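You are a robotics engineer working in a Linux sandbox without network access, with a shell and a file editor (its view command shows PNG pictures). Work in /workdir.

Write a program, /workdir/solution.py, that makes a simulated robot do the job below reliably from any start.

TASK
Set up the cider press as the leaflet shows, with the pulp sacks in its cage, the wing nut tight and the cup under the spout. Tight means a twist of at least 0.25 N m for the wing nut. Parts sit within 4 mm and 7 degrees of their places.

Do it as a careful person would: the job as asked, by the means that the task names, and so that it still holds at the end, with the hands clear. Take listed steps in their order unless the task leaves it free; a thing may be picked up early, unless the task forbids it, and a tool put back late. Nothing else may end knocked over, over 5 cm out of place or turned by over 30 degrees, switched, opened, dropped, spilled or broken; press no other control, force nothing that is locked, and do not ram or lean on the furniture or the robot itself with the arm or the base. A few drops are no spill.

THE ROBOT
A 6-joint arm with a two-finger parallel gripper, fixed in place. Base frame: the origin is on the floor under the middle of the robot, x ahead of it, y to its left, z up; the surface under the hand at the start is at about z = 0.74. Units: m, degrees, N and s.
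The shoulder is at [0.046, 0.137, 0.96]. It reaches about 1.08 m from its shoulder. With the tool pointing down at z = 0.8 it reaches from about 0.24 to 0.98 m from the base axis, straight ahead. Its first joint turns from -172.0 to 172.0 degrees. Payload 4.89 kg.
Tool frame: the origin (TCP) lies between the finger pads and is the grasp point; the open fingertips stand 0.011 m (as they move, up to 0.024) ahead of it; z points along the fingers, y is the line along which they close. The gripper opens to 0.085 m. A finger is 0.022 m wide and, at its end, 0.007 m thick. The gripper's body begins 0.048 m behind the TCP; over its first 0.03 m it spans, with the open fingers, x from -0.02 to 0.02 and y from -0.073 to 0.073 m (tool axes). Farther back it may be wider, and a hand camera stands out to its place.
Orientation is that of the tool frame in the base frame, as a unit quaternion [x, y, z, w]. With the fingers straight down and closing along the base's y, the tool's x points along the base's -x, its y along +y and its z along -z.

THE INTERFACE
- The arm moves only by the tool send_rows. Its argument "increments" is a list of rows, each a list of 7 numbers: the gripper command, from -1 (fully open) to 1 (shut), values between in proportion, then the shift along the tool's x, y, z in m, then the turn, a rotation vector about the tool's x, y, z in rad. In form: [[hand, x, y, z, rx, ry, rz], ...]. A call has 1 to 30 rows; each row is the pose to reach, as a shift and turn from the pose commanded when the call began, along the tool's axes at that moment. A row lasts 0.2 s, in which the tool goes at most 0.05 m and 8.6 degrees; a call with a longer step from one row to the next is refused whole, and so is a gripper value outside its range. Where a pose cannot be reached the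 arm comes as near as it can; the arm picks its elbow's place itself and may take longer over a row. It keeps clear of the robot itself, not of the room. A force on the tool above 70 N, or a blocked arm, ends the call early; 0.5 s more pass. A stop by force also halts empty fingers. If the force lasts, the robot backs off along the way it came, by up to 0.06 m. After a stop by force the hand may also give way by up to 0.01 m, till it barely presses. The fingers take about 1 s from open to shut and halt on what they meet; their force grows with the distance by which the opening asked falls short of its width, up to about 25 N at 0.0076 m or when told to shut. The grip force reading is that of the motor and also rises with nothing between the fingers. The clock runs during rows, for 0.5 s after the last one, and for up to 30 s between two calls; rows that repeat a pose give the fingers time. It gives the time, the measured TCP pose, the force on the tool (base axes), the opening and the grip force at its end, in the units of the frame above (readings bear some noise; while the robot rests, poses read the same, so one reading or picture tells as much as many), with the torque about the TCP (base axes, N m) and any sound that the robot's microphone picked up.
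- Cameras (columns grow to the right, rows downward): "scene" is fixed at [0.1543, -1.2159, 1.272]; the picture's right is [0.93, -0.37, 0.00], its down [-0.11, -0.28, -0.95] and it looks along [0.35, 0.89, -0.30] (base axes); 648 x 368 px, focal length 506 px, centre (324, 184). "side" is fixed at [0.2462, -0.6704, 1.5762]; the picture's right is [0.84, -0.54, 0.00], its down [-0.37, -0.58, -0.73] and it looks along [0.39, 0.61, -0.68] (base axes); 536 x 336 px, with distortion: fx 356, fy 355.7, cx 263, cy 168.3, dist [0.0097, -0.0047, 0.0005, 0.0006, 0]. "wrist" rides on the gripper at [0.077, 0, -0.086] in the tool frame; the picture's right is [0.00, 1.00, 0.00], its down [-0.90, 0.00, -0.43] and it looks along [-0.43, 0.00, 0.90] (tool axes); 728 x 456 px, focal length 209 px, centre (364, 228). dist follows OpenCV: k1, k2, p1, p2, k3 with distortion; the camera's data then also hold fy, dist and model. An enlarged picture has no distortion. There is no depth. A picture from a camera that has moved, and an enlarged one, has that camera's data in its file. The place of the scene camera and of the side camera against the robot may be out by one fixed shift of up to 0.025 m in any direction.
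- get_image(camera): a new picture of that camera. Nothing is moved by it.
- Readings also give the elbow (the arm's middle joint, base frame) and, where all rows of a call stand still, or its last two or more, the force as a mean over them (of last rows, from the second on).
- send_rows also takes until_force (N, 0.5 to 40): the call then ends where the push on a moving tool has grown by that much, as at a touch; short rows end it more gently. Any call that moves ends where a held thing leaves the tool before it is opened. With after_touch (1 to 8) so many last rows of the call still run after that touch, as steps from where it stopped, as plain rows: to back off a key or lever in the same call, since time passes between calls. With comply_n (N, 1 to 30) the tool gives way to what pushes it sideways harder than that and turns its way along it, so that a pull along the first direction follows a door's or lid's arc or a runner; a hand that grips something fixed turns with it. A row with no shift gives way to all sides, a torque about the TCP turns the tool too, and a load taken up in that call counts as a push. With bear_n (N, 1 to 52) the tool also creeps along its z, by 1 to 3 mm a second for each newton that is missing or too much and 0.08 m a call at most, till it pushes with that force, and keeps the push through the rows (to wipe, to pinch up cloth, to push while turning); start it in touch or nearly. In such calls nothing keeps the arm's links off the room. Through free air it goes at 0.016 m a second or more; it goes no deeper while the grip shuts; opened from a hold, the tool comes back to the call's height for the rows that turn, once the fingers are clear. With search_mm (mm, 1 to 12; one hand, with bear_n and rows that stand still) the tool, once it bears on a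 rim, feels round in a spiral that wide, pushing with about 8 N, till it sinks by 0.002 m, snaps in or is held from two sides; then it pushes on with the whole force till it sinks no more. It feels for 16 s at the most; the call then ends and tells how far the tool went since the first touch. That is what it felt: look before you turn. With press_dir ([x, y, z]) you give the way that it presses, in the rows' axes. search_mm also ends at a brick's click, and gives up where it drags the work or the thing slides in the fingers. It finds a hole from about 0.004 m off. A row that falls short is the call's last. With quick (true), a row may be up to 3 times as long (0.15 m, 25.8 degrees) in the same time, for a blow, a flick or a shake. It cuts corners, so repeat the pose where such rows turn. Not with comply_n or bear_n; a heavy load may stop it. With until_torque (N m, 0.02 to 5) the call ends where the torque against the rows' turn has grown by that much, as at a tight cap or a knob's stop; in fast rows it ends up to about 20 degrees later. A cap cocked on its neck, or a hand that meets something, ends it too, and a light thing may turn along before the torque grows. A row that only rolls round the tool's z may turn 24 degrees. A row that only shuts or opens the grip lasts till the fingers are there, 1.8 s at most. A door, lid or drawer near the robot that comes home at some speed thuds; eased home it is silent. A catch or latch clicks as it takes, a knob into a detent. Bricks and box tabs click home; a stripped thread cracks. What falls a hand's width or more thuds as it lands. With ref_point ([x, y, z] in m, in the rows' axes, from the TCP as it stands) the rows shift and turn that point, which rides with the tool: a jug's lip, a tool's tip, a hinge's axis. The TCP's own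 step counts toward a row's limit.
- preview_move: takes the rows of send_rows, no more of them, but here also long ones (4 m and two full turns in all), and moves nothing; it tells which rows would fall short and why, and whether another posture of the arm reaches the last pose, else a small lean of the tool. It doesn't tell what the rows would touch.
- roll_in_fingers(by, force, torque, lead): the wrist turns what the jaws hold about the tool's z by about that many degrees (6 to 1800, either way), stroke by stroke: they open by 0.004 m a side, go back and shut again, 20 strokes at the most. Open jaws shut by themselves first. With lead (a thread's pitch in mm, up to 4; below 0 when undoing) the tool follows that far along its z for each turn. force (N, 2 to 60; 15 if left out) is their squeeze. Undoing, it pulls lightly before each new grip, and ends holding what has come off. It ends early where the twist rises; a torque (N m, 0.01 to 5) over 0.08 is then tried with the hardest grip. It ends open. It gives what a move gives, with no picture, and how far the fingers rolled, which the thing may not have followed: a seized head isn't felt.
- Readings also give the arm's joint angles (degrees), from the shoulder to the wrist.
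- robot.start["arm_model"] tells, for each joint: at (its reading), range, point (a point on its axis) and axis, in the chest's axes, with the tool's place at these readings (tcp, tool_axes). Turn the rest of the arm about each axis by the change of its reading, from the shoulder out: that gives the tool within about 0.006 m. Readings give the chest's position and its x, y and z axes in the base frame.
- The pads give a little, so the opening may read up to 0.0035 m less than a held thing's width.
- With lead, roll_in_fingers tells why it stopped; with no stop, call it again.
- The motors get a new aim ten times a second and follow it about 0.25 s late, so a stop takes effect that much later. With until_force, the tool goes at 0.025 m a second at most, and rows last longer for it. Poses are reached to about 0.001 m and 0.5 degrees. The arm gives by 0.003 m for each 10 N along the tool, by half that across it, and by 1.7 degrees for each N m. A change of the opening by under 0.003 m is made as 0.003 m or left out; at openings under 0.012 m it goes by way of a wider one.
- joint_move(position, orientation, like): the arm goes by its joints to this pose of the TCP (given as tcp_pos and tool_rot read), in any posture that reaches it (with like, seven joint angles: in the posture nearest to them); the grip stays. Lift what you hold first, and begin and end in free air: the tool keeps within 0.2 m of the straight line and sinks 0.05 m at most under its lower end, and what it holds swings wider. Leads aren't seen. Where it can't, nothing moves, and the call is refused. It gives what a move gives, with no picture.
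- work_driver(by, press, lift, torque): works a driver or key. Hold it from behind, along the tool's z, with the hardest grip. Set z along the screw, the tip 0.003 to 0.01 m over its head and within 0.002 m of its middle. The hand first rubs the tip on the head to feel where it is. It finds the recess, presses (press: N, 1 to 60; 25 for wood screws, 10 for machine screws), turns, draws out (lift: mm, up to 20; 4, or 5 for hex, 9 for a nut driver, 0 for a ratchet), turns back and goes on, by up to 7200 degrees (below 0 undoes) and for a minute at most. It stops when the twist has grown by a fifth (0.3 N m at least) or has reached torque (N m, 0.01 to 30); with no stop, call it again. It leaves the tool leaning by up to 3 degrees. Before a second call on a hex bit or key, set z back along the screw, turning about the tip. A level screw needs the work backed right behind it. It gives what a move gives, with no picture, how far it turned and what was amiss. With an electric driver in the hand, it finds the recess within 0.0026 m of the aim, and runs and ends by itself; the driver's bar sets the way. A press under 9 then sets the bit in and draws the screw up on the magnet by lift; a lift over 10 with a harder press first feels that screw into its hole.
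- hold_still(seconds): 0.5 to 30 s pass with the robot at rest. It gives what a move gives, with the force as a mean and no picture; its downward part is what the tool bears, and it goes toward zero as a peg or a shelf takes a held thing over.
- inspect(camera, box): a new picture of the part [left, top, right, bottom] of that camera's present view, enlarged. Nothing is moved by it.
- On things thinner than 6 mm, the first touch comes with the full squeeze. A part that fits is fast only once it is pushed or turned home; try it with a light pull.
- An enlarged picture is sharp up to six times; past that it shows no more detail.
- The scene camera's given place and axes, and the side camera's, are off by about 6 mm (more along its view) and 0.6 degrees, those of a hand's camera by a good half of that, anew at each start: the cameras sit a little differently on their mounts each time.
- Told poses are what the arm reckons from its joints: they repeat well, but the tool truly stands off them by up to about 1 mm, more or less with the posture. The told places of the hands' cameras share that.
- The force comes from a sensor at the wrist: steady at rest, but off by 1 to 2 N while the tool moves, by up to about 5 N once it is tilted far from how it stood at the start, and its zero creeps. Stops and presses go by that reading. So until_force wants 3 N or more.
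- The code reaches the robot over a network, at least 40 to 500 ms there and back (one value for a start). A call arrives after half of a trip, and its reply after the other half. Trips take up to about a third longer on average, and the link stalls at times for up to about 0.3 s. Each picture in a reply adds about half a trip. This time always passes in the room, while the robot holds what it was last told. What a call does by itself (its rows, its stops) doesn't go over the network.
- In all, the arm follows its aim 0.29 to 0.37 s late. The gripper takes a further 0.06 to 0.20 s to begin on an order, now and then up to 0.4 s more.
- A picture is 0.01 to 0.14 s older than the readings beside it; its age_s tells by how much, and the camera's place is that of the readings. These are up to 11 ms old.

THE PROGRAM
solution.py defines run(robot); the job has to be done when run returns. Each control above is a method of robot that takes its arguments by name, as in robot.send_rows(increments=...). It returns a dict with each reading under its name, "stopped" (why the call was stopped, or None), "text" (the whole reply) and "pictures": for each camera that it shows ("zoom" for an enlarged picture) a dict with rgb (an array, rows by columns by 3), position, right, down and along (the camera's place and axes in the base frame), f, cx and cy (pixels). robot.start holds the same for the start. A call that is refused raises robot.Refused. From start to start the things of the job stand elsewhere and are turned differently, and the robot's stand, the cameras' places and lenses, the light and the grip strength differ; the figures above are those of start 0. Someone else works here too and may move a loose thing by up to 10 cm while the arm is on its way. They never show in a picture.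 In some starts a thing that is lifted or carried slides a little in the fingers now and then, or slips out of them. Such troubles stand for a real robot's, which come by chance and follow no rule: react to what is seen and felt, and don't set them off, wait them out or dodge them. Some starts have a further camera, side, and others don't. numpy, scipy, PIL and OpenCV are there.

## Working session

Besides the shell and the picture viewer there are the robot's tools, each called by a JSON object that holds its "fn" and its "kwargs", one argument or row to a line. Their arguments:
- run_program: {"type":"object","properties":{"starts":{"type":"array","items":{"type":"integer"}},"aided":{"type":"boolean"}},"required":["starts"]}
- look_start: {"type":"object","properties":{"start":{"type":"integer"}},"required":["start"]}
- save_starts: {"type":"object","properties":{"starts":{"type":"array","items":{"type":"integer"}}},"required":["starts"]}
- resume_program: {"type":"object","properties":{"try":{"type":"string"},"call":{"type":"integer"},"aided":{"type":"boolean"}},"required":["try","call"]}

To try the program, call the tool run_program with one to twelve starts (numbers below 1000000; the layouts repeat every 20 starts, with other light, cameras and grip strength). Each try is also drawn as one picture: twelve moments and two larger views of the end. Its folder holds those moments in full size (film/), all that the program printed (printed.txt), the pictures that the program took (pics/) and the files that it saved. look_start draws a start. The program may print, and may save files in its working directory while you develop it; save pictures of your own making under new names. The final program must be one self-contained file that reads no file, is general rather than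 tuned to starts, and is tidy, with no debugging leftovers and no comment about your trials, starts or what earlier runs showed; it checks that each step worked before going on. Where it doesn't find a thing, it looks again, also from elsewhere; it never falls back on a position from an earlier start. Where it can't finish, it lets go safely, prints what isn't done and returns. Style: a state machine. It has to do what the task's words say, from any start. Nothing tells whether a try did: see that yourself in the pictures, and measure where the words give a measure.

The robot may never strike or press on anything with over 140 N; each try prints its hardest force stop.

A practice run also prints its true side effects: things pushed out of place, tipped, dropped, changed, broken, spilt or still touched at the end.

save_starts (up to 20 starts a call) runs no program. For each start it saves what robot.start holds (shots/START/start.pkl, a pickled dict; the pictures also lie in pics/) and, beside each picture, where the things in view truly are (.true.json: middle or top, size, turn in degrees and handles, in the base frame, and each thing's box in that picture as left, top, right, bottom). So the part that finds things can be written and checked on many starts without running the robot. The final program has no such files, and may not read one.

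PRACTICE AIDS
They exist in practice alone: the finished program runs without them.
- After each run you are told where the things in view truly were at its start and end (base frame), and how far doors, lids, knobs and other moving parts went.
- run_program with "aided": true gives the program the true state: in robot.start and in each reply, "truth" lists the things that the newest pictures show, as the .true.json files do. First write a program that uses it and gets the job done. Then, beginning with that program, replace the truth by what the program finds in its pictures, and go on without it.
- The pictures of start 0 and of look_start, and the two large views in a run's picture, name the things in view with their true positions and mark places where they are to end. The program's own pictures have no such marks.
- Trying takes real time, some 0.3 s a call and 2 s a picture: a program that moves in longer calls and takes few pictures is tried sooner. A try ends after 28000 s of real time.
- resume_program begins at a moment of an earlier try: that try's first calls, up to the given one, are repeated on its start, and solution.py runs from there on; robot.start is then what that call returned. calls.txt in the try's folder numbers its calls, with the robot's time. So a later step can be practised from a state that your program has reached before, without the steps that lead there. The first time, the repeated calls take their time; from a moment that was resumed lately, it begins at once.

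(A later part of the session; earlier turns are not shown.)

```bash
cd /workdir && cat src/a_head.py src/b_solid.py src/c_hand.py src/c_models.py
```

```text
"""Sets up the cider press in the leaflet's order.

Every part has a small solid model. The hand camera finds the parts by matching the models' edges, a planner
chooses a grasp that is free and within reach both where the part lies and where it belongs, and a state machine
takes each part through find, grasp, carry, set down and check.
"""
import functools
import itertools

import cv2
import numpy as np
from numpy.lib.stride_tricks import sliding_window_view
from scipy.linalg import block_diag
from scipy.ndimage import maximum_filter
from scipy.spatial import ConvexHull, KDTree
from scipy.spatial.transform import Rotation

MM = 0.001
X, Y, Z = np.eye(3)


# ---------------------------------------------------------------------------------------------------------------
# Poses: 4 x 4 matrices, in metres
# ---------------------------------------------------------------------------------------------------------------

def pose(position=(0, 0, 0), rotation=None):
    matrix = np.eye(4)
    matrix[:3, 3] = position
    if rotation is not None:
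        matrix[:3, :3] = rotation
    return matrix


def turn(axis, degrees):
    return pose(rotation=Rotation.from_rotvec(np.radians(degrees) * unit(axis)).as_matrix())


def shift(x=0.0, y=0.0, z=0.0):
    return pose((x, y, z))


def inverse(matrix):
    return pose(-matrix[:3, :3].T @ matrix[:3, 3], matrix[:3, :3].T)


def apply(matrix, points):
    return np.asarray(points) @ matrix[:3, :3].T + matrix[:3, 3]


def unit(vector):
    vector = np.asarray(vector, float)
    return vector / np.maximum(np.linalg.norm(vector, axis=-1, keepdims=True), 1e-12)


def rotation_vector(matrix):
    return Rotation.from_matrix(matrix[:3, :3]).as_rotvec()


def twisted(matrix, twist, about):
    """The pose shifted by twist[:3] and turned by twist[3:] about a point, all in the outer frame."""
    rotation = Rotation.from_rotvec(twist[3:]).as_matrix()
    return pose(about + twist[:3] - rotation @ about, rotation) @ matrix


def twist_between(a, b):
    return np.r_[b[:3, 3] - a[:3, 3], rotation_vector(b @ inverse(a))]


def angle_between(a, b):
    return np.degrees(np.arccos(np.clip(unit(a) @ unit(b), -1, 1)))


def tilt_of(matrix):
    return angle_between(matrix[:3, 2], Z)


def yaw_of(matrix):
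    return np.degrees(np.arctan2(matrix[1, 0] - matrix[0, 1], matrix[0, 0] + matrix[1, 1]))


def wrapped(degrees, period=360):
    return (degrees + period / 2) % period - period / 2


def gap_between(a, b):
    """Distance and angle from one pose to another."""
    return np.linalg.norm(a[:3, 3] - b[:3, 3]), np.degrees(np.linalg.norm(rotation_vector(inverse(a) @ b)))


# ---------------------------------------------------------------------------------------------------------------
# Solid models: unions of convex pieces, given in millimetres
# ---------------------------------------------------------------------------------------------------------------

def box(x, y, z):
    return np.array(list(itertools.product(x, y, z)), float)


def arc(radius, z, start=0, end=360, count=25, centre=(0, 0)):
    angles = np.radians(np.linspace(start, end, count))
    return np.c_[centre[0] + radius * np.cos(angles), centre[1] + radius * np.sin(angles), np.full(count, z)]


def lathe(*profile, count=24, centre=(0, 0)):
    """Corners of a round piece from its (radius, height) pairs."""
    return np.vstack([arc(radius, z, count=count + 1, centre=centre)[:-1] for radius, z in profile])


def rod(start, end, radius):
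    axis = unit(np.subtract(end, start))
    across = unit(np.cross(axis, np.eye(3)[np.argmin(abs(axis))]))
    ring = arc(radius, 0, count=17)[:-1] @ np.array([across, np.cross(axis, across), axis])
    return np.vstack([ring + start, ring + end])


class Body:
    """Convex pieces, as the planes that bound them."""

    def __init__(self, planes):
        self.planes = np.vstack(planes)
        self.starts = np.cumsum([0] + [len(piece) for piece in planes[:-1]])

    def distance(self, points):
        """A lower bound of each point's distance from the body, negative inside."""
        heights = self.planes[:, :3] @ points.T + self.planes[:, 3:]
        return np.maximum.reduceat(heights, self.starts).min(0)

    def hides(self, points, eye, grow=-0.4 * MM):
        """Which points have the body between them and the eye."""
        at_points = self.planes[:, :3] @ points.T + (self.planes[:, 3:] - grow)
        slope = (self.planes[:, :3] @ eye + self.planes[:, 3] - grow)[:, None] - at_points
        crossing = -at_points / np.where(abs(slope) < 1e-12, 1e-12, slope)
        enter = np.maximum.reduceat(np.where(slope < 0, crossing, 0), self.starts)
        leave = np.minimum.reduceat(np.where(slope >= 0, crossing, 1), self.starts)
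        return (enter < leave).any(0)


def bounding_planes(corners):
    return np.unique(ConvexHull(corners).equations.round(7), axis=0)


class Shape(Body):
    """A body with points along its edges, for the camera to match, and points on its faces, with their paint.

    pieces: (corners, paint); a piece without paint is only an obstacle and shows no edges.
    marks: (polyline, normal) for edges that the pieces lack, such as the rim of a bore.
    cut: tells which points lie in a hollow of the pieces.
    """

    def __init__(self, pieces, marks=(), cut=None, pitch=2.5):
        super().__init__([bounding_planes(corners * MM) for corners, _ in pieces])
        edges, faces, paints = [], [], []
        for corners, paint in pieces:
            hull = ConvexHull(corners)
            spots = self._face_points(hull, 1.6 * pitch)
            faces.append(spots)
            paints += [paint or ''] * len(spots)
            if paint:
                edges += self._hull_edges(hull, pitch)
        edges, faces = np.vstack(edges or [np.zeros((0, 13))]), np.vstack(faces)
        exposed = self.distance((edges[:, :3] + 0.3 * unit(edges[:, 6:9] + edges[:, 9:12])) * MM) > 0
        outside = self.distance((faces[:, :3] + 0.3 * faces[:, 3:]) * MM) > 0
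        if cut:
            exposed &= ~cut(edges[:, :3])
            outside &= ~cut(faces[:, :3])
        lines = [self._along(a, b, normal, normal, True, pitch)
                 for line, normal in marks for a, b in zip(line, line[1:])]
        edges = np.vstack([edges[exposed]] + lines)
        self.points, self.tangents = edges[:, :3] * MM, edges[:, 3:6]
        self.sides, self.sharp = (edges[:, 6:9], edges[:, 9:12]), edges[:, 12] > 0
        self.skin, self.skin_normals = faces[outside, :3] * MM, faces[outside, 3:]
        self.paints = np.array(paints)[outside]
        corners = np.vstack([corners for corners, _ in pieces]) * MM
        self.vertices, self.corners = corners, corners[ConvexHull(corners).vertices]
        self.bounds = np.array([corners.min(0), corners.max(0)])
        self.middle = self.bounds.mean(0)
        self.radius = np.linalg.norm(corners - self.middle, axis=1).max()
        self.cloud = np.vstack([self.skin, corners])

    @staticmethod
    def _along(a, b, normal, other_normal, sharp, pitch):
        count = max(1, round(np.linalg.norm(b - a) / pitch))
        points = a + np.outer((np.arange(count) + 0.5) / count, b - a)
        return np.c_[points, np.tile(np.r_[unit(b - a), normal, other_normal, sharp], (count, 1))]

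    def _hull_edges(self, hull, pitch):
        normals = hull.equations[:, :3]
        for face, corner in itertools.product(range(len(normals)), range(3)):
            neighbour = hull.neighbors[face, corner]
            bend = normals[face] @ normals[neighbour]
            if neighbour > face and bend < 0.99995:
                a, b = hull.points[np.delete(hull.simplices[face], corner)]
                yield self._along(a, b, normals[face], normals[neighbour], bend < 0.8, pitch)

    @staticmethod
    def _face_points(hull, pitch):
        triangles = hull.points[hull.simplices]
        areas = np.linalg.norm(np.cross(triangles[:, 1] - triangles[:, 0], triangles[:, 2] - triangles[:, 0]), axis=1)
        count = max(8, int(hull.area / pitch ** 2))
        index = np.arange(count) + 0.5
        which = np.searchsorted(np.cumsum(areas) / areas.sum(), index / count)
        a, b = np.sqrt(index * 0.7548777 % 1), index * 0.5698403 % 1
        weights = np.c_[1 - a, a * (1 - b), a * b]
        return np.c_[np.einsum('nk,nkd->nd', weights, triangles[which]), hull.equations[which, :3]]

    def outline(self, eye):
        """Indices of the edge points that show from an eye given in the shape's own frame."""
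        sight = unit(eye - self.points)
        first, second = (np.sum(side * sight, 1) for side in self.sides)
        index = np.flatnonzero(np.where(self.sharp, np.maximum(first, second) > 0.05, first * second < 0))
        return index[~self.hides(self.points[index], eye)]


HANDS = {}


def fingertip_reach(opening):
    """How far the fingertips stand ahead of the TCP: the fingers swing forward as they close."""
    return (np.sqrt(57.5 ** 2 - (opening / MM / 2 - 5.7) ** 2) - 33.2) * MM


def hand_shape(opening, with_camera=True):
    """The gripper in the tool frame."""
    gap = round(max(opening, 0) / MM)
    key = gap, with_camera
    if key not in HANDS:
        y, tip = gap / 2, fingertip_reach(gap * MM) / MM
        swing = 1 - gap / 85
        elbow_y, elbow_z = 73 - 10 * swing ** 2, -92 + 26 * swing
        camera = [[x, side, z] for x, z in ((98, -107), (87, -85), (66, -96), (77, -117)) for side in (-12, 12)]
        pieces = [np.vstack([box((-18, 18), (-22, 22), (-49,)), box((-18, 18), (-42, 42), (-80, -104))]),
                  lathe((38, -103), (38, -200), count=12), box((-57, -33), (-13, 13), (-83, -120))]
        if with_camera:
            pieces += [np.array(camera), np.vstack([box((70,), (-6, 6), (-105, -114)), box((36,), (-6, 6), (-119, -128))])]
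        for side in (1, -1):
            finger = [box((-11, 11), (y, y + 7), (tip, tip - 37.5)),
                      box((-8, 8), (y + 7, y + 13), (tip - 6, tip - 38)),
                      np.vstack([box((-14, 14), (y + 2, y + 14), (tip - 38,)),
                                 box((-14, 14), (y + 2, y + 30), (tip - 45, tip - 52))]),
                      np.vstack([box((-19.5, 19.5), (y + 2, y + 13), (tip - 45,)), box((-19.5, 19.5), (6, 20), (-80,))]),
                      np.vstack([box((-11, 11), (y + 19, y + 30), (tip - 50,)),
                                 box((-11, 11), (elbow_y - 14, elbow_y), (elbow_z + 3, elbow_z - 6))])]
            pieces += [piece * (1, side, 1) for piece in finger]
        HANDS[key] = Shape([(piece, None) for piece in pieces], pitch=4)
    return HANDS[key]


def band(radius, z, start=0, end=360, count=25):
    """A mark that runs round an upright wall."""
    line = arc(radius, z, start, end, count)
    return [(line[i:i + 2], unit((line[i] + line[i + 1]) * (1, 1, 0))) for i in range(count - 1)]


def bore(radius, top, bottom=0, centre=(0, 0)):
    return [(arc(radius, top, centre=centre), Z), (arc(radius, bottom, centre=centre), -Z)]


def stand_shape():
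    """Origin on the table under the spindle, x away from the spout."""
    pieces = [(box((-162.5, 97.5), (-99.7, 99.7), (0, 15.3)), 'wood'),
              (lathe((87.7, 86), (87.7, 91.7), count=48), 'red'),
              (lathe((5.8, 91.7), (5.8, 242.5), (4, 247)), 'steel'),
              (rod((-86, 0, 89), (-114, 0, 84), 4.5), None), (rod((-112, 0, 86), (-114, 0, 72), 4.5), None)]
    for start in np.arange(0, 360, 22.5):
        wall = [arc(87.7, z, start, start + 22.5, 4) for z in (91.7, 109.8)]
        pieces.append((np.vstack(wall + [arc(84.6, z, start, start + 22.5, 2) for z in (91.7, 109.8)]), None))
    for angle in (0, 120, -120):
        pieces.append((apply(turn(Z, angle), rod((80, 0, 15), (62, 0, 86), 7)), None))
    marks = [(arc(87.7, 109.8, count=49), Z), (arc(84.1, 109.8, count=49), Z),
             (arc(28.5, 15.4, count=37, centre=(-129.4, 0)), Z), (arc(4, 91.8, count=13, centre=(-79.1, 0)), Z)]
    return Shape(pieces, marks, cut=lambda p: (abs(p[:, 2] - 91.7) < 0.1) & (np.hypot(p[:, 0], p[:, 1]) > 84))


def wheel_shape(radius, thickness, hub, height, paint, grooves=0):
    marks = bore(6.7, height) + [(arc(hub + 0.1, thickness + 0.1), Z)]
    for index in range(grooves):
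        marks.append((apply(turn(Z, 360 * index / grooves), [(19, 0, thickness), (61, 0, thickness)]), Z))
    return Shape([(lathe((radius, 0), (radius, thickness), count=48), paint),
                  (lathe((hub, thickness), (hub, height)), paint)], marks, cut=within(6.7))


def within(radius):
    return lambda points: np.hypot(points[:, 0], points[:, 1]) < radius


def cage_shape(eye_top):
    """Origin on the cage's axis; the slats stand on the +x side."""
    slat = box((66, 73.6), (-8, 8), (0, 100))
    pieces = [(apply(turn(Z, angle), slat), 'brown') for angle in range(-80, 81, 20)]
    marks = [mark for z in (25, 37, 78.7, 90.3) for mark in band(75.5, z, -82, 82, 41)]
    for y in (-86.8, 86.8):
        pieces.append((lathe((7.7, eye_top - 10.3), (7.7, eye_top), centre=(0, y), count=20), 'red'))
        marks += bore(3.8, eye_top, eye_top - 10.3, centre=(0, y))
    return Shape(pieces, marks, cut=lambda p: np.hypot(p[:, 0], abs(p[:, 1]) - 86.8) < 3.8, pitch=3)


def sack_shape():
    section = np.vstack([arc(61, 0, -71.5, 71.5, 13, centre=(-0.3, 0)), [(15.7, 50, 0), (15.7, -50, 0)]])
    core = np.array([37, 0, 0])
    layers = [(0.87, 0), (1, 11.7), (1, 58.3), (0.87, 70)]
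    return Shape([(np.vstack([(section - core) * scale + core + (0, 0, z) for scale, z in layers]), 'sack')])


def plank_shape():
    marks = [(arc(13.1, 14.2, -86, 86, 13), Z), (arc(13.1, 0, -86, 86, 13), -Z)]
    return Shape([(np.vstack([arc(63.4, z, -88.7, 88.7) for z in (0, 14.2)]), 'wood'),
                  (box((28.6, 55.8), (-6.8, 6.8), (14.2, 30)), 'wood')], marks, cut=within(13.1))


def nut_shape():
    wing = [(x, y, z) for x in (-2.9, 2.9) for y, z in ((14, 4.7), (40.6, 13.6), (40.6, 28), (38, 31.5), (25.5, 31.5),
                                                        (14, 21.6))]
    return Shape([(lathe((15.8, 0), (15.8, 22)), 'brass'), (np.array(wing), 'brass'),
                  (np.array(wing) * (1, -1, 1), 'brass')], bore(6.5, 22), cut=within(6.5))


PIN = [(lathe((2.9, 0), (2.9, 68.5), count=16), 'mirror'), (lathe((6.7, 68.5), (6.7, 91.4), count=20), 'black')]
HOLDER = [(lathe((9.9, -1), (9.9, 35)), 'steel')]
SHAPES = {
    'stand': stand_shape(),
    'disc': wheel_shape(64.4, 7.8, 13.8, 23.8, 'wood', grooves=12),
    'sleeve': Shape([(lathe((10.9, 0), (10.9, 84)), 'steel')], bore(6.6, 84), cut=within(6.6), pitch=2),
    'low half': cage_shape(36),
    'high half': cage_shape(90),
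    'pin': Shape(PIN, pitch=1.5),
    'housed pin': Shape(PIN + HOLDER, bore(4.3, 35)[:1], pitch=1.5),
    'sack': sack_shape(),
    'plank': plank_shape(),
    'block': Shape([(box((-44.7, 44.7), (-12.8, 12.8), (0, 25.8)), 'wood')]),
    'plate': wheel_shape(41.8, 6.7, 15.6, 21.8, 'red'),
    'nut': nut_shape(),
    'cup': Shape([(lathe((22.1, 0), (25.4, 47.5)), 'cream')],
                 [(arc(22.1, 47.5), Z)] + band(25, 38) + band(25.4, 44), cut=lambda p: within(22)(p) & (p[:, 2] > 1)),
    'holder': Shape(HOLDER, cut=within(4.3), pitch=2),
    'peg': Shape([(lathe((5.5, 0), (5.5, 22)), 'steel')], pitch=1.5),
    'mats': Shape([(box((-160, 160), (y - 160, y + 160), (0, 11)), 'mat') for y in (-290, 290)], pitch=5),
    'table': Shape([(box((-900, 900), (-900, 900), (-50, 0)), None)], pitch=200),
    'leaflet': Shape([(np.vstack([box((175, 450), (-500, -10), (0,)), box((335, 450), (-500, -10), (300,))]), None)],
                     pitch=50),
    'cloth': Shape([(np.vstack([box((165, 400), (10, 320), (0,)), box((205, 400), (10, 320), (90,))]), None)], pitch=50),
}
```

```bash
cd /workdir && cat src/d_vision.py src/e_arm.py
```

```text
# ---------------------------------------------------------------------------------------------------------------
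# Matching models to pictures
# ---------------------------------------------------------------------------------------------------------------

CAMERA_MOUNT = pose((0.077, 0, -0.0865)) @ turn(Y, -25.5) @ turn(Z, 90)
SIZE_DOUBT = 0.012


class View:
    """A picture of the hand camera, with the tool's pose and the fingers' opening at that moment."""

    def __init__(self, picture, opening, mount=CAMERA_MOUNT):
        axes = np.column_stack([picture['right'], picture['down'], picture['along']])
        told = pose(picture['position'], Rotation.from_matrix(axes).as_matrix())
        self.tool = told @ inverse(CAMERA_MOUNT)
        self.mount, self.opening = mount, opening
        self.focal, self.centre = picture['f'], np.array([picture['cx'], picture['cy']]) - 0.5
        self.rgb = picture['rgb']
        self.size = np.array(self.rgb.shape[1::-1])
        self._blurred = {}

    @property
    def camera(self):
        return self.tool @ self.mount

    def project(self, points):
        """Pixels and depths of points."""
        local = apply(inverse(self.camera), points)
        depth = np.maximum(local[..., 2], 1e-3)
        return self.centre + self.focal * local[..., :2] / depth[..., None], depth

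    def contains(self, pixels, border=3):
        return np.all((pixels >= border) & (pixels < self.size - border), axis=-1)

    def blurred(self, sigma):
        """The picture on a scale that evens out the contrast of light and dark parts."""
        level = max(0, round(2 * np.log2(max(sigma, 0.1) / 0.8)))
        if level not in self._blurred:
            image = np.log(self.rgb.astype(np.float32) + 30)
            self._blurred[level] = cv2.GaussianBlur(image, (0, 0), 0.8 * 2 ** (level / 2))
        return self._blurred[level]

    def sample(self, pixels, sigma):
        pixels = pixels.astype(np.float32)
        return cv2.remap(self.blurred(sigma), pixels[..., 0], pixels[..., 1], cv2.INTER_LINEAR,
                         borderMode=cv2.BORDER_REPLICATE)

    def unhidden(self, points, others):
        """Which points lie in the picture with neither the hand nor another body in front of them."""
        seen = self.contains(self.project(points)[0])
        eye = self.camera[:3, 3]
        blockers = [(shape, place, 0.0) for shape, place in others]
        blockers.append((hand_shape(self.opening, with_camera=False), self.tool, 1.5 * MM))
        for shape, place, grow in blockers:
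            index = np.flatnonzero(seen)
            rays = unit(points[index] - eye)
            index = index[np.linalg.norm(np.cross(rays, apply(place, shape.middle) - eye), axis=1) < shape.radius]
            if len(index):
                back = inverse(place)
                seen[index] = ~shape.hides(apply(back, points[index]), apply(back, eye), grow - 0.4 * MM)
        return seen


class EdgeSearch:
    """The edges that one picture shows across a model's outline, up to a reach on either side."""

    STEPS = 10

    def __init__(self, view, shape, place, reach, others=(), most=400):
        index = shape.outline(apply(inverse(place), view.camera[:3, 3]))
        index = index[np.linspace(0, len(index) - 1, min(most, len(index))).astype(int)]
        self.expected = len(index)
        index = index[view.unhidden(apply(place, shape.points[index]), others)]
        points = apply(place, shape.points[index])
        pixels, depth = view.project(points)
        along = view.project(points + MM * shape.tangents[index] @ place[:3, :3].T)[0] - pixels
        usable = np.linalg.norm(along, axis=1) > 0.25 * MM * view.focal / depth
        self.view, self.index, self.points = view, index[usable], shape.points[index[usable]]
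        self.pixels, along = pixels[usable], unit(along[usable])
        self.normals = along @ np.array([[0, 1], [-1, 0]])
        self.scale = depth[usable] / view.focal
        if not len(self.index):
            self.offsets, self.strength = np.zeros((2, 0, 2 * self.STEPS + 1))
            return
        step = max(0.7, reach / np.median(self.scale) / self.STEPS)
        grid = step * np.arange(-self.STEPS - 2, self.STEPS + 3)
        line = self.pixels[:, None] + grid[:, None] * self.normals[:, None]
        left, middle, right = (view.sample(line + side * max(step, 1.5) * along[:, None], 0.6 * step)
                               for side in (-1, 0, 1))
        colours = (left + middle + right) / 3
        across = np.linalg.norm(colours[:, 2:] - colours[:, :-2], axis=2)
        lengthwise = np.linalg.norm(right - left, axis=2)[:, 2:-2] * min(1, step / 1.5)
        before, slope, after = across[:, :-2], across[:, 1:-1], across[:, 2:]
        peak = (slope >= before) & (slope > after)
        contrast = np.maximum(slope - 1.5 * lengthwise - 0.01, 0)
        self.strength = peak * contrast ** 2 / (contrast ** 2 + 0.08 ** 2)
        between = 0.5 * (after - before) / np.maximum(2 * slope - before - after, 1e-6)
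        self.offsets = (grid[2:-2] + step * peak * between) * self.scale[:, None]

    def match(self, place, sigma):
        """For each point: where it is, how far off its edge lies, how sure that is, and which way closes the gap."""
        view = self.view
        points = apply(place, self.points)
        pixels, _ = view.project(points)
        moved = np.sum((pixels - self.pixels) * self.normals, 1) * self.scale
        misses = self.offsets - moved[:, None]
        votes = self.strength * np.exp(-0.5 * (misses / sigma) ** 2)
        total = votes.sum(1)
        lean = np.sum((pixels - view.centre) * self.normals, 1) / view.focal
        directions = np.c_[self.normals, -lean] @ view.camera[:3, :3].T
        return points, (votes * misses).sum(1) / (total + 1e-9), total / (total + 0.25), directions

    def support(self, place, sigma):
        """For each point, how clearly an edge lies on it, from 0 to 1."""
        moved = np.sum((self.view.project(apply(place, self.points))[0] - self.pixels) * self.normals, 1) * self.scale
        return (self.strength * np.exp(-0.5 * ((self.offsets - moved[:, None]) / sigma) ** 2)).max(1)

    def evenness(self, place, sigma):
        """The share of the edges that show, marked down where those of one direction are missing."""
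        support = self.support(place, sigma)
        weights = (self.normals @ arc(1, 0, 0, 157.5, 8)[:, :2].T) ** 4
        return np.sqrt(support.sum() / max(len(support), 1) * np.min(support @ weights / (weights.sum(0) + 1e-9)))


def solve_step(blocks, prior, offset):
    """One least-squares step from (Jacobian, misses, weights) blocks and a prior that lies at an offset."""
    normal, right = prior.copy(), prior @ offset
    for jacobian, misses, weights in blocks:
        normal += jacobian.T @ (weights[:, None] * jacobian)
        right += jacobian.T @ (weights * misses)
    return np.linalg.solve(normal, right)


def stiffness(shifts, turns, axes=np.eye(3)):
    """The prior for a pose that may be off by so many millimetres and degrees along and about the axes."""
    frame = np.kron(np.eye(2), axes)
    return frame @ np.diag(np.r_[np.multiply(shifts, MM), np.radians(turns)] ** -2.0) @ frame.T


def lever(points, about, directions):
    return np.c_[directions, np.cross(points - about, directions)]


def fit(views, shape, place, others=(), reaches=(6, 3, 1.5), prior=stiffness((20, 20, 8), (8, 8, 30)), most=300,
        in_sight=0.2):
    """Moves a model from a guess onto its edges in the pictures. Gives its pose and the share of edges that show.

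    Where less than a share in_sight of its outline is unhidden, the rest of that share counts as missing.
    """
    guess, prior = place, block_diag(prior, SIZE_DOUBT ** -2)
    for reach in np.multiply(reaches, MM):
        searches = [EdgeSearch(view, shape, place, reach, others, most) for view in views]
        for sigma in reach / np.array([2, 2, 2.5, 3, 3.5, 4]):
            middle, blocks = apply(place, shape.middle), []
            for search in searches:
                points, misses, weights, directions = search.match(place, sigma)
                growth = np.sum(directions * (points - middle), 1)
                blocks.append((np.c_[lever(points, middle, directions), growth], 1.4 * misses,
                               weights * 40 / max(search.expected, 40) / sigma ** 2))
            offset = np.r_[apply(guess, shape.middle) - middle, rotation_vector(guess @ inverse(place)), 0]
            place = twisted(place, solve_step(blocks, prior, offset)[:6], middle)
    counts = [len(search.points) for search in searches]
    shares = [search.evenness(place, sigma + 0.3 * MM) for search in searches]
    return place, np.dot(counts, shares) / max(sum(counts), in_sight * sum(search.expected for search in searches), 1)


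def calibrate(views, trusts, shape, place):
    """Fits a level model and the camera's seat on the hand together. Gives both, and each view's support.

    The views get the new seat.
    """
    mount, moved = CAMERA_MOUNT, np.zeros(12)
    for view in views:
        view.mount = mount
    prior = np.zeros((12, 12))
    prior[:6, :6], prior[6:, 6:] = stiffness((50, 50, 10), (0.05, 0.05, 20)), stiffness((5, 5, 5), (0.6, 0.6, 0.6))
    for reach in np.array([16, 10, 6, 3, 1.5, 1.2]) * MM:
        searches = [EdgeSearch(view, shape, place, reach, most=900) for view in views]
        for sigma in reach / np.array([2, 2, 2, 2.5, 2.5, 3, 3.5, 4]):
            blocks = []
            for search, trust in zip(searches, trusts):
                points, misses, weights, directions = search.match(place, sigma)
                camera = search.view.camera
                seat = -lever(points, camera[:3, 3], directions) @ np.kron(np.eye(2), camera[:3, :3])
                blocks.append((np.c_[lever(points, place[:3, 3], directions), seat], 1.4 * misses,
                               weights * trust / sigma ** 2))
            step = solve_step(blocks, prior, -moved)
            moved += step
            place, mount = twisted(place, step[:6], place[:3, 3]), mount @ twisted(pose(), step[6:], np.zeros(3))
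            for view in views:
                view.mount = mount
    return place, mount, [search.support(place, 0.7 * MM).sum() / max(len(search.points), 1) for search in searches]


# ---------------------------------------------------------------------------------------------------------------
# The arm
# ---------------------------------------------------------------------------------------------------------------

WIDEST = 0.085
TOOL_DOWN = turn(Y, 180)


class Kinematics:
    """Joint angles and link positions of the arm, in the posture that it starts in."""

    def __init__(self, start):
        model = start['arm_model']
        joints = [0, 1, 3, 4, 5, 6]
        points, axes = np.array(model['point'])[joints], np.array(model['axis'])[joints]
        self.base = np.array(start['chest position']) + points[0]
        self.upper, self.fore = (np.linalg.norm(np.cross(points[i + 1] - points[i], axes[1])) for i in (1, 2))
        self.link = np.linalg.norm(np.cross(points[4] - points[5], axes[5]))
        self.hand = np.linalg.norm(np.cross(model['tcp'] - points[4], axes[4]))
        self.offsets = (points[1:5] - points[0]) @ axes[1]
        self.limits = np.array(model['range'])[joints] + (5, -5)
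        self.limits[2, 0], self.limits[4] = 16, (22, 158)

    def _frames(self, position, direction):
        """The wrist's centre, the direction of the arm's plane, its normal, and the last link before the wrist."""
        wrist = position - self.hand * direction - self.base
        sine = np.clip(self.offsets[3] / max(np.hypot(*wrist[:2]), 1e-6), -1, 1)
        heading = np.arctan2(wrist[1], wrist[0]) - np.arcsin(sine)
        normal = np.array([-np.sin(heading), np.cos(heading), 0])
        return wrist, heading, normal, unit(np.cross(direction, normal))

    def solve(self, tool):
        """The six joint angles at a pose of the tool, or None where it is out of reach."""
        wrist, heading, normal, link = self._frames(tool[:3, 3], tool[:3, 2])
        outward = np.cross(normal, Z)
        out, up = (wrist - self.link * link) @ outward, (wrist - self.link * link)[2]
        cosine = (out ** 2 + up ** 2 - self.upper ** 2 - self.fore ** 2) / (2 * self.upper * self.fore)
        if abs(cosine) >= 1:
            return None
        elbow = np.arccos(cosine)
        shoulder = np.arctan2(out, up) - np.arctan2(self.fore * np.sin(elbow), self.upper + self.fore * cosine)
        angles = np.degrees([heading, shoulder, elbow, shoulder + elbow + np.arctan2(link[2], link @ outward),
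                             np.arccos(np.clip(tool[:3, 2] @ normal, -1, 1)),
                             np.arctan2(link @ tool[:3, 1], -link @ tool[:3, 0])])
        return angles if np.all((angles > self.limits[:, 0]) & (angles < self.limits[:, 1])) else None

    def roll(self, tool):
        link = self._frames(tool[:3, 3], tool[:3, 2])[3]
        return np.degrees(np.arctan2(link @ tool[:3, 1], -link @ tool[:3, 0]))

    def rolled(self, position, direction, roll):
        """The tool's pose with its last joint at the given angle."""
        link = self._frames(position, direction)[3]
        return pose(position, np.column_stack([-link, np.cross(link, direction), direction])) @ turn(Z, roll)

    def spheres(self, tool, angles):
        """Centres of balls of 55 mm radius that cover the forearm and the wrist."""
        wrist, _, normal, link = self._frames(tool[:3, 3], tool[:3, 2])
        lean = np.radians(angles[1])
        elbow = self.upper * (np.cross(normal, Z) * np.sin(lean) + Z * np.cos(lean)) + self.offsets[1] * normal
        bend = wrist - self.link * link
        end = bend + (self.offsets[2] - self.offsets[3]) * normal
        return self.base + np.vstack([np.linspace(elbow, end, 12), np.linspace(end - 0.02 * normal, bend, 4),
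                                      np.linspace(bend - 0.02 * link, wrist + 0.02 * link, 5),
                                      [wrist - 0.02 * tool[:3, 2], wrist + 0.03 * tool[:3, 2]]])

    def between(self, start, end, step=0.04, angle=7.0):
        """Poses along a straight line, with the last joint turning the way that its range allows."""
        rolls = self.roll(start), self.roll(end)
        swing = angle_between(start[:3, 2], end[:3, 2])
        count = int(max(gap_between(start, end)[0] / step, (swing + abs(rolls[1] - rolls[0])) / angle))
        return [self.rolled(start[:3, 3] + share * (end[:3, 3] - start[:3, 3]),
                            unit(start[:3, 2] + share * (end[:3, 2] - start[:3, 2])),
                            rolls[0] + share * (rolls[1] - rolls[0]))
                for share in np.linspace(0, 1, count + 2)[1:]]


def straight(start, end, step=0.04, angle=7.0):
    """Poses along the shortest way from one pose to another."""
    distance, swing = gap_between(start, end)
    count = int(max(distance / step, swing / angle)) + 1
    return [twisted(start, twist_between(start, end) * (index + 1) / count, start[:3, 3]) for index in range(count)]


class Arm:
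    """Sends poses of the tool as rows. It keeps the latest readings and the pose last commanded, its aim."""

    def __init__(self, robot):
        self.robot = robot
        self.kinematics = Kinematics(robot.start)
        self.asked_opening = WIDEST
        self.mount = CAMERA_MOUNT
        self.read(robot.start)

    def read(self, reply, aim=None):
        self.tool = pose(reply['tcp_pos'], Rotation.from_quat(reply['tool_rot']).as_matrix())
        self.opening, self.force = reply['finger_gap'], np.array(reply['force'])
        self.torque = np.array(reply['wrist_torque'])
        if aim is None or reply['stopped'] or max(np.divide(gap_between(aim, self.tool), (3 * MM, 1.5))) > 1:
            self.aim = self.tool
        else:
            self.aim = twisted(aim, 0.3 * twist_between(aim, self.tool), aim[:3, 3])
        return reply['stopped']

    def rows(self, path):
        """The poses as rows, with turns that run on past half a circle instead of starting again from the other side."""
        command, rows, last = float(np.clip(1 - 2 * self.asked_opening / WIDEST, -1, 1)), [], np.zeros(3)
        for step in inverse(self.aim) @ np.array(path):
            short = rotation_vector(step)
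            last = min(short, short - 2 * np.pi * unit(short), key=lambda way: np.linalg.norm(way - last))
            rows.append([command] + np.r_[step[:3, 3], last].tolist())
        return rows

    def send(self, path, **options):
        return self.read(self.robot.send_rows(increments=self.rows(path), **options), path[-1])

    def reaches(self, path):
        """Whether the robot itself finds the poses within its reach."""
        path = path[::-1][::1 + len(path) // 30][::-1]
        return 'every row is in reach' in self.robot.preview_move(increments=self.rows(path))['text']

    def follow(self, path, **options):
        """Runs through the poses and tells why the arm stopped early, if it did."""
        while path:
            path = [tool for a, b in zip([self.aim] + path, path) for tool in straight(a, b, 0.048, 8.3)]
            count = next((index for index, tool in enumerate(path) if gap_between(self.aim, tool)[1] > 165), 30)
            count = min(count, 30)
            if stopped := self.send(path[:count], **options):
                return stopped
            path = path[count:]
        return None

    def set_opening(self, opening):
        self.asked_opening = opening
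        self.send([self.aim])

    def wait(self, seconds=0.5):
        self.read(self.robot.hold_still(seconds=seconds), self.aim)

    def picture(self, points=None):
        """A picture of the hand camera, enlarged round the points."""
        whole = self.robot.start['pictures']['wrist']
        size = np.array(whole['rgb'].shape[1::-1])
        if points is not None:
            local = apply(inverse(self.tool @ self.mount), points)
            pixels = whole['f'] * local[:, :2] / np.maximum(local[:, 2:], 0.01) + (whole['cx'], whole['cy'])
            pixels = np.clip(pixels, 0, size)
            span = size * max(np.max(np.ptp(pixels, axis=0) / size), 1 / 6)
            if span[0] < 0.9 * size[0]:
                corner = np.clip((pixels.min(0) + pixels.max(0) - span) / 2, 0, size - span)
                reply = self.robot.inspect(camera='wrist', box=np.r_[corner, corner + span].round().tolist())
                return View(reply['pictures']['zoom'], self.opening, self.mount)
        return View(self.robot.get_image(camera='wrist')['pictures']['wrist'], self.opening, self.mount)


def viewpoints(target, distance, lean, bearing, yaw):
    """Poses of the tool, best first, for looking at a target along a line that leans toward a bearing."""
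    sight = turn(Z, bearing) @ turn(Y, -lean) @ turn(Z, yaw - bearing) @ TOOL_DOWN
    outward = np.cross(target, Z)
    for scale, (extra, pitch) in itertools.product((1, 0.85, 0.7), ((0, 6), (10, 0), (20, 0))):
        tool = turn(outward, extra) @ sight @ turn(Y, pitch)
        eye = target - scale * distance * sight[:3, 2]
        yield shift(*(eye - tool[:3, :3] @ CAMERA_MOUNT[:3, 3])) @ tool
```

```bash
cd /workdir && cat src/f_world.py src/g_find.py
```

```text
# ---------------------------------------------------------------------------------------------------------------
# What stands where
# ---------------------------------------------------------------------------------------------------------------

HALVES = ('low half', 'high half')
BULKY = ('table', 'mats', 'leaflet', 'cloth')
MAT_TOP, CAGE_TOP, SPINDLE_TIP = 12 * MM, 190 * MM, 247 * MM


class Thing:
    def __init__(self, kind, place):
        self.kind, self.shape, self.place = kind, SHAPES[kind], place
        self.step, self.tries, self.corrections = None, 0, 0

    @property
    def middle(self):
        return apply(self.place, self.shape.middle)

    @property
    def corners(self):
        return apply(self.place, self.shape.corners)

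    @property
    def fallen(self):
        return tilt_of(self.place) > 45

    def overlaps(self, shape, place):
        """Whether a body would lie partly inside this thing."""
        if np.linalg.norm(self.middle - apply(place, shape.middle)) > self.shape.radius + shape.radius:
            return False
        return np.mean(self.shape.distance(apply(inverse(self.place) @ place, shape.skin[::5])) < 0.5 * MM) > 0.15


class World:
    """The stand, the fixtures round it and the parts, each with its latest known pose.

    The bench is the frame of the fixtures, midway between the two mats.
    """

    def __init__(self, stand):
        self.stand = Thing('stand', stand)
        self.table, self.bench = stand[2, 3], shift(*stand[:3, 3]) @ shift(-15 * MM)
        self.things = [self.stand, Thing('table', stand)]

    def of_kind(self, *kinds):
        return [thing for thing in self.things if thing.kind in kinds]

    def loose(self, *kinds):
        """The parts of these kinds, or of any, that have no seat yet."""
        return [thing for thing in self.of_kind(*kinds or PINCHES) if thing.step is None]

    def add(self, kind, place):
        """Takes note of a part. A pin that stands upright does so in a holder."""
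        self.things.append(Thing(kind, place))
        if kind == 'pin' and tilt_of(place) < 20:
            if not any(gap_between(holder.place, place)[0] < 0.02 for holder in self.of_kind('holder')):
                self.things.append(Thing('holder', shift(*place[:3, 3])))

    def patches(self):
        """The corners of the table's two halves, on which loose parts lie."""
        return [apply(self.bench, box((-0.33, 0.23), (y - 0.22, y + 0.22), (0,))) for y in (-0.29, 0.29)]

    def furnish(self, bench):
        self.bench = bench
        self.things += [Thing(kind, bench) for kind in ('mats', 'leaflet', 'cloth')]

    def move_stand(self, place):
        change = place @ inverse(self.stand.place)
        for thing in self.things:
            if thing is self.stand or thing.step:
                thing.place = change @ thing.place

    def free_spots(self, part, rest, *ignored):
        """Frames on the table or a mat that have room for a part in a resting pose: a few for each way it may face."""
        others = KDTree(np.vstack([apply(inverse(self.bench) @ place, shape.cloud)[:, :2]
                                   for shape, place in self.bodies(*ignored)]))
        spots, frames = box(np.arange(-0.26, 0.13, 0.02), np.arange(-0.44, 0.45, 0.02), (0,)), []
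        for yaw in (turn(Z, angle) for angle in range(0, 360, 30)):
            points = spots[:, None] + apply(yaw @ rest, part.shape.cloud[::1 + len(part.shape.cloud) // 120])
            feet = abs(points[:, points[0, :, 2] < MAT_TOP + 2 * MM])
            off_mat = np.maximum(feet[..., 0], abs(feet[..., 1] - 0.29)) - 0.16
            on_mat, on_table = off_mat.max(1) < -5 * MM, off_mat.min(1) > 10 * MM
            room = others.query(points[..., :2], distance_upper_bound=0.08)[0].min(1).clip(0, 0.08)
            room *= (on_mat | on_table) & (points[..., 0].min(1) > -0.3) & (points[..., 0].max(1) < 0.16)
            for _ in range(4):
                best = np.argmax(room - 0.01 * np.linalg.norm(spots, axis=1))
                if room[best] > 18 * MM:
                    frames.append(self.bench @ shift(*spots[best] + on_mat[best] * MAT_TOP * Z) @ yaw)
                room *= np.linalg.norm(spots - spots[best], axis=1) > 0.1
        return frames

    def bodies(self, *ignored):
        """What may hide a part from the camera."""
        return [(thing.shape, thing.place) for thing in self.things if thing not in ignored and thing.kind not in BULKY]

    def clearance(self, shape, place, ignored=(), far=20 * MM):
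        """The distance from a body to the nearest thing, up to a limit."""
        nearest, back, middle = far, inverse(place), apply(place, shape.middle)
        for thing in self.things:
            if thing in ignored or np.linalg.norm(thing.middle - middle) > thing.shape.radius + shape.radius + nearest:
                continue
            if thing.kind in BULKY:
                distances = thing.shape.distance(apply(inverse(thing.place) @ place, shape.vertices))
            else:
                points = apply(back @ thing.place, thing.shape.cloud)
                near = np.all((points > shape.bounds[0] - nearest) & (points < shape.bounds[1] + nearest), axis=1)
                distances = shape.distance(points[near]) if near.any() else [nearest]
            nearest = min(nearest, np.min(distances))
        return nearest

    def overhung(self, shape, place, ignored=(), margin=0.5 * MM):
        """Whether a body would meet something on its way straight up."""
        back, middle = inverse(place), apply(place, shape.middle)
        floor = apply(place, shape.corners)[:, 2].min()
        for thing in self.things:
            if thing not in ignored and thing.kind not in BULKY:
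                points = apply(thing.place, thing.shape.cloud)
                points = points[(points[:, 2] > floor) & (np.hypot(*(points - middle)[:, :2].T) < shape.radius)]
                if len(points) and shape.hides(apply(back, points), apply(back, middle - 100 * Z), margin).any():
                    return True
        return False

    def arm_clearance(self, centres):
        return min(thing.shape.distance(apply(inverse(thing.place), centres)).min() for thing in self.things
                   if thing.kind in BULKY or np.linalg.norm(centres - thing.middle, axis=1).min()
                   < thing.shape.radius + 0.08) - 55 * MM


# ---------------------------------------------------------------------------------------------------------------
# Searching the table
# ---------------------------------------------------------------------------------------------------------------

CELL, TILE, DIRECTIONS = 3 * MM, 40, 8

# Each paint's brightness, redness and yellowness, on the scale of View.blurred, and how far they may stray.
PAINTS = {'wood': ((5.1, 0.31, 0.43), (0.5, 0.14, 0.12)), 'sack': ((5.25, 0.21, 0.43), (0.5, 0.14, 0.13)),
          'brown': ((4.45, 0.42, 0.38), (0.5, 0.16, 0.16)), 'red': ((4.1, 1.05, 0.15), (0.6, 0.4, 0.15)),
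          'brass': ((4.8, 0.32, 0.66), (0.6, 0.16, 0.18)), 'steel': ((5.05, 0.1, 0.1), (0.6, 0.12, 0.12)),
          'cream': ((5.2, 0.13, 0.15), (0.5, 0.12, 0.12)), 'black': ((3.9, 0.15, 0.12), (0.55, 0.2, 0.2))}


def likeness(colours, paint):
    red, green, blue = np.moveaxis(colours, -1, 0)
    usual, stray = PAINTS[paint]
    return np.exp(-0.5 * np.sum(((np.stack([green, red - green, green - blue], -1) - usual) / stray) ** 2, -1))


def paint_match(views, shape, place, others=()):
    """How well the pictures show a model's paints where they should, from 0 to 1."""
    colours, paints = [np.zeros((0, 3))], [shape.paints[:0]]
    for view in views:
        eye = apply(inverse(place), view.camera[:3, 3])
        index = np.flatnonzero(np.sum(unit(eye - shape.skin) * shape.skin_normals, 1) > 0.35)
        index = index[::1 + len(index) // 500]
        index = index[~shape.hides(shape.skin[index], eye)]
        index = index[view.unhidden(apply(place, shape.skin[index]), others)]
        if len(index):
            colours.append(view.sample(view.project(apply(place, shape.skin[index]))[0][None], 1)[0])
            paints.append(shape.paints[index])
    colours, paints = np.vstack(colours), np.concatenate(paints)
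    shares = [likeness(colours[paints == paint], paint).mean() for paint in PAINTS if np.sum(paints == paint) > 3]
    return np.prod(shares) ** (1 / len(shares)) if shares else 0.0


# How light the sackcloth is on a sack's flat side and on its round side, row by row from the top.
STAINS = ('537764775388 843322779763 522153332231 631443221226 255527425956 298788356523',
          '834454696445 625873466553 124851346464 233434124435 572025312536 598559943665')


def right_way_up(views, place):
    """A sack has the same shape either way up. Of its two poses, this is the one in which its stains match."""
    y, z = np.meshgrid(np.arange(-44, 45, 8), np.arange(55, 14, -8))
    outward = np.stack([np.cos(y / 42.5), np.sin(y / 42.5), 0 * y], -1)
    sides = (np.stack([15.7 + 0 * y, y, z], -1), -X), (59.5 * outward + np.stack([1.2 + 0 * y, 0 * y, z], -1), outward)

    def match(guess):
        total = 0.0
        for view, ((points, normals), rows) in itertools.product(views, zip(sides, STAINS)):
            pixels, depths = view.project(apply(guess, points * MM))
            facing = np.sum(unit(apply(inverse(guess), view.camera[:3, 3]) - points * MM) * normals, -1) > 0.4
            shades = view.sample(pixels, 2.5 * MM * view.focal / depths.mean())[..., 2]
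            stains = np.array([list(row) for row in rows.split()], float) - 4.5
            total += np.sum(facing * (shades - shades.mean(0)) * stains)
        return total

    return max(place, place @ shift(z=70 * MM) @ turn(X, 180), key=match)


def sack_in_cage(views, seat, others):
    """The level pose near its seat at which the rim of a sack's top best parts light from dark."""
    shape, half, reach = SHAPES['sack'], 80, 22
    top = shape.points[:, 2] > shape.bounds[1, 2] - 0.1 * MM
    rim, inward = shape.points[top] - shape.middle, -unit((shape.sides[0] + shape.sides[1])[top] * (1, 1, 0))
    x, y = np.mgrid[-half:half + 1, -half:half + 1] * MM + shape.middle[:2, None, None]
    cells, slopes = apply(seat, np.stack([x, y, 0 * x + shape.bounds[1, 2]], -1)), 0
    for view in views:
        slope = np.array(np.gradient(view.sample(view.project(cells)[0], 1)[..., 1]))
        slopes += view.unhidden(cells.reshape(-1, 3), others).reshape(x.shape) * slope / (np.hypot(*slope) + 0.06)
    windows = sliding_window_view(slopes, (2 * reach + 1,) * 2, axis=(1, 2))
    turns, contrasts = [turn(Z, yaw) for yaw in range(-30, 31)], []
    for yaw in turns:
        i, j = np.round(apply(yaw, rim)[:, :2] / MM).astype(int).T + half - reach
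        contrasts.append(np.einsum('nk,knij->ij', apply(yaw, inward)[:, :2], windows[:, i, j]))
    best, i, j = np.unravel_index(np.argmax(contrasts), np.shape(contrasts))
    middle = shape.middle + np.array([i - reach, j - reach, 0]) * MM
    return seat @ shift(*middle) @ turns[best] @ shift(*-shape.middle)


def edge_maps(view, scale):
    """For each direction, how near each pixel lies to a clear edge that faces that way, beyond mere chance."""
    image = view.blurred(0.6 * MM / scale)
    dx, dy = (cv2.Sobel(image, cv2.CV_32F, *order) / 4 for order in ((1, 0), (0, 1)))
    xx, yy, xy = (dx * dx).sum(2), (dy * dy).sum(2), (dx * dy).sum(2)
    facing, slope = 0.5 * np.arctan2(2 * xy, xx - yy), np.hypot(xx - yy, 2 * xy) ** 0.5
    rows, columns = np.indices(slope.shape, np.float32)
    ahead, behind = (cv2.remap(slope, columns + side * np.cos(facing), rows + side * np.sin(facing), cv2.INTER_LINEAR)
                     for side in (1, -1))
    strength = (slope >= ahead) * (slope > behind) * slope ** 2 / (slope ** 2 + 0.08 ** 2)
    brush = cv2.getStructuringElement(cv2.MORPH_ELLIPSE, (2 * round(2.5 * MM / scale) + 1,) * 2)
    maps = []
    for direction in np.arange(DIRECTIONS) * np.pi / DIRECTIONS:
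        near = cv2.dilate(strength * np.cos(facing - np.float32(direction)) ** 12, brush)
        maps.append(cv2.GaussianBlur(near, (0, 0), 1.5 * MM / scale) - 0.6 * cv2.blur(near, (round(0.03 / scale),) * 2))
    return (120 * np.array(maps)).astype(np.int8)


@functools.cache
def rough_outline(kind, direction):
    index = SHAPES[kind].outline(SHAPES[kind].middle + 0.4 * unit(direction))
    return index[np.linspace(0, len(index) - 1, 64).astype(int)]


class Sweep:
    """Tries a model at every cell of a patch of the table, against the edges in several pictures."""

    def __init__(self, views, corners, floor, radius=0.115, height=0.205):
        self.views, self.low, self.high = views, np.r_[corners.min(0)[:2], floor], corners.max(0)
        self.border, levels = round(radius / CELL), round(height / CELL) + 1
        self.tiles = np.ceil(np.ptp(corners, axis=0)[:2] / CELL / TILE).astype(int)
        x, y = (np.arange(-self.border, count * TILE + self.border) for count in self.tiles)
        cells = np.stack(np.meshgrid(x, y, 0, indexing='ij'), -1)[:, :, 0] * CELL + self.low
        self.windows = []
        for view in views:
            maps = edge_maps(view, view.project(corners.mean(0))[1] / view.focal)
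            volume = np.zeros((DIRECTIONS, levels, len(x), len(y)), np.int8)
            for level in range(levels):
                pixels = view.project(cells + level * CELL * Z)[0].round().astype(int)
                inside = view.contains(pixels)
                volume[:, level, inside] = maps[:, pixels[inside][:, 1], pixels[inside][:, 0]]
            self.windows.append(sliding_window_view(volume, (TILE, TILE), axis=(2, 3)))

    def covers(self, point):
        return np.all((point[:2] > self.low[:2]) & (point[:2] < self.high[:2]))

    def scores(self, kind, place):
        """The match at each cell, for a pose that has the model's middle over the origin and the floor at z = 0."""
        shape, total = SHAPES[kind], np.zeros((self.tiles[0], TILE, self.tiles[1], TILE), np.int16)
        tiles = np.array(list(np.ndindex(*self.tiles)))
        centres = self.low + np.c_[tiles + 0.5, np.zeros(len(tiles))] * TILE * CELL
        for view, windows in zip(self.views, self.windows):
            sights = unit(view.camera[:3, 3] - centres - apply(place, shape.middle)) @ place[:3, :3]
            index = np.array([rough_outline(kind, tuple(sight)) for sight in np.round(5 * sights)])
            points, tangents = apply(place, shape.points[index]), shape.tangents[index] @ place[:3, :3].T
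            along = view.project(centres[:, None] + points + MM * tangents)[0] - view.project(centres[:, None] + points)[0]
            facing = np.round(np.arctan2(along[..., 0], -along[..., 1]) * DIRECTIONS / np.pi).astype(int) % DIRECTIONS
            for (i, j), directions, (x, y, z) in zip(tiles, facing, np.round(points / CELL).astype(int).swapaxes(1, 2)):
                total[i, :, j] += windows[directions, z, x + self.border + i * TILE, y + self.border + j * TILE].sum(
                    0, dtype=np.int16)
        return total.reshape(self.tiles * TILE)

    def guesses(self, kind, places, taken, count):
        """The best poses among those given, at cells that are apart and not within one of the things taken."""
        scores = np.array([self.scores(kind, place) for place in places])
        best, which = scores.max(0), scores.argmax(0)
        peaks = np.argwhere(best == maximum_filter(best, 7))
        found = []
        for i, j in peaks[np.argsort(-best[tuple(peaks.T)])][:8 * count]:
            place = shift(*self.low + (i * CELL, j * CELL, 0)) @ places[which[i, j]]
            if len(found) < count and not any(thing.overlaps(SHAPES[kind], place) for thing in taken):
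                found.append(place)
        return found


def resting(kind, attitude, height=0.0):
    """The pose in which a part, turned so, has its middle over the origin and its lowest point at a height."""
    shape = SHAPES[kind]
    return shift(*-apply(attitude, shape.middle)[:2], height - apply(attitude, shape.corners)[:, 2].min()) @ attitude


def resting_poses(kind):
    """The poses in which a part may lie on the table or a mat: as usual, tilted over a mat's edge, or fallen."""
    yaws = [turn(Z, yaw) for yaw in range(0, 360, 5)]
    distinct = yaws[:len(yaws) // SYMMETRY[kind]]
    tilts = [turn(yaw[:3, 0], 10) for yaw in yaws[::12]]
    groups = [[resting(kind, yaw, height) for yaw in distinct for height in (0, MAT_TOP)],
              [resting(kind, tilt @ yaw) for yaw in distinct[::2] for tilt in tilts]]
    return groups + [[resting(kind, yaw @ attitude, height) for yaw in yaws[::2] for height in (0, MAT_TOP)]
                     for attitude in FALLEN.get(kind, ())]


class Backdrop:
    """Stands in for a known body, and rules out what is seen in front of it as well as behind."""

    def __init__(self, shape):
        self.shape, self.middle, self.radius = shape, shape.middle, shape.radius

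    def hides(self, points, eye, grow):
        return self.shape.hides(eye + 3 * (points - eye), eye, grow + 2 * MM)


def recognition(views, kind, guess, others, least_paint=0.0, **options):
    """Fits a model. Gives its pose and a score from its edges and its paint, which glare may spoil."""
    place, support = fit(views, SHAPES[kind], guess, others, **options)
    if SYMMETRY[kind] == ALL_ROUND:
        place = place @ turn(Z, -yaw_of(inverse(guess) @ place))
    return place, support * max(paint_match(views, SHAPES[kind], place, others), least_paint) ** 0.5


def best_match(kind, sweeps, world):
    """The best match for a part where nothing else is known to lie: its score and its pose."""
    shape, ignored = SHAPES[kind], world.of_kind('table', 'mats', 'cloth')
    if kind == 'housed pin':
        ignored += world.of_kind('holder')
    taken = [thing for thing in world.things if thing not in ignored]
    others = [(Backdrop(body), place) for body, place in world.bodies(*ignored)]

    def tried(sweep, guess):
        place, score = recognition(sweep.views, kind, guess, others, most=150, in_sight=0.6)
        height = apply(place, shape.corners)[:, 2].min() - sweep.low[2]
        plausible = (-6 * MM < height < MAT_TOP + 6 * MM and angle_between(place[2, :3], guess[2, :3]) < 22
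                     and not any(thing.overlaps(shape, place) for thing in taken))
        return score * plausible, place, sweep

    matches = [tried(sweep, guess) for sweep, places in itertools.product(sweeps, resting_poses(kind))
               for guess in sweep.guesses(kind, places, taken, 4)]
    if kind in HALVES:
        matches += [tried(sweep, place @ turn(Z, slats * 20)) for slats in (-2, -1, 1, 2)
                    for _, place, sweep in sorted(matches, key=lambda match: -match[0])[:3]]
    return max(matches, key=lambda match: match[0], default=(0, None))[:2]


def spot_stand(views, corners, table):
    """The stand's rough pose on a patch of the table, or None."""
    sweep = Sweep(views, corners, table, radius=0.17, height=0.25)
    guesses = sweep.guesses('stand', [resting('stand', turn(Z, yaw)) for yaw in range(0, 360, 5)], [], 4)
    place, support = max((fit(views, SHAPES['stand'], guess, reaches=(12, 6, 3),
                              prior=stiffness((20, 20, 0.1), (0.05, 0.05, 10))) for guess in guesses),
                         key=lambda match: match[1])
    return place if support > 0.2 else None


def spot_mats(views, guess):
    """The pose of the pair of mats, from guesses round the place where the stand suggests them."""
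    level = stiffness((30, 30, 0.01), (0.05, 0.05, 2))
    fits = (fit(views, SHAPES['mats'], shift(x, y) @ guess, reaches=(25, 12, 5, 2), prior=level, most=150)
            for x in np.arange(-0.12, 0.13, 0.03) for y in (-0.03, 0, 0.03))
    return max(fits, key=lambda match: match[1])[0]


# The most distinct kinds are looked for first.
SEARCH_ORDER = ('disc', 'plate', 'high half', 'low half', 'plank', 'sack', 'nut', 'cup', 'block', 'pin', 'sleeve', 'peg')
# In how many turns about its own axis each looks the same.
ALL_ROUND = 72
SYMMETRY = {'disc': 12, 'high half': 1, 'low half': 1, 'plank': 1, 'sack': 1, 'nut': 2, 'block': 2,
            **dict.fromkeys(('plate', 'cup', 'housed pin', 'pin', 'sleeve', 'peg'), ALL_ROUND)}
# How parts lie once they have fallen over.
FALLEN = {'sack': [turn(Y, -90), turn(Y, 90)], 'sleeve': [turn(Y, 90)], 'pin': [turn(Y, 88)], 'cup': [turn(Y, 86)],
          'nut': [turn(Y, 90) @ turn(Z, roll) for roll in (-18.5, 18.5)],
          **dict.fromkeys(HALVES, [turn(Y, 90) @ turn(Z, roll) for roll in (-10, 10)])}
```

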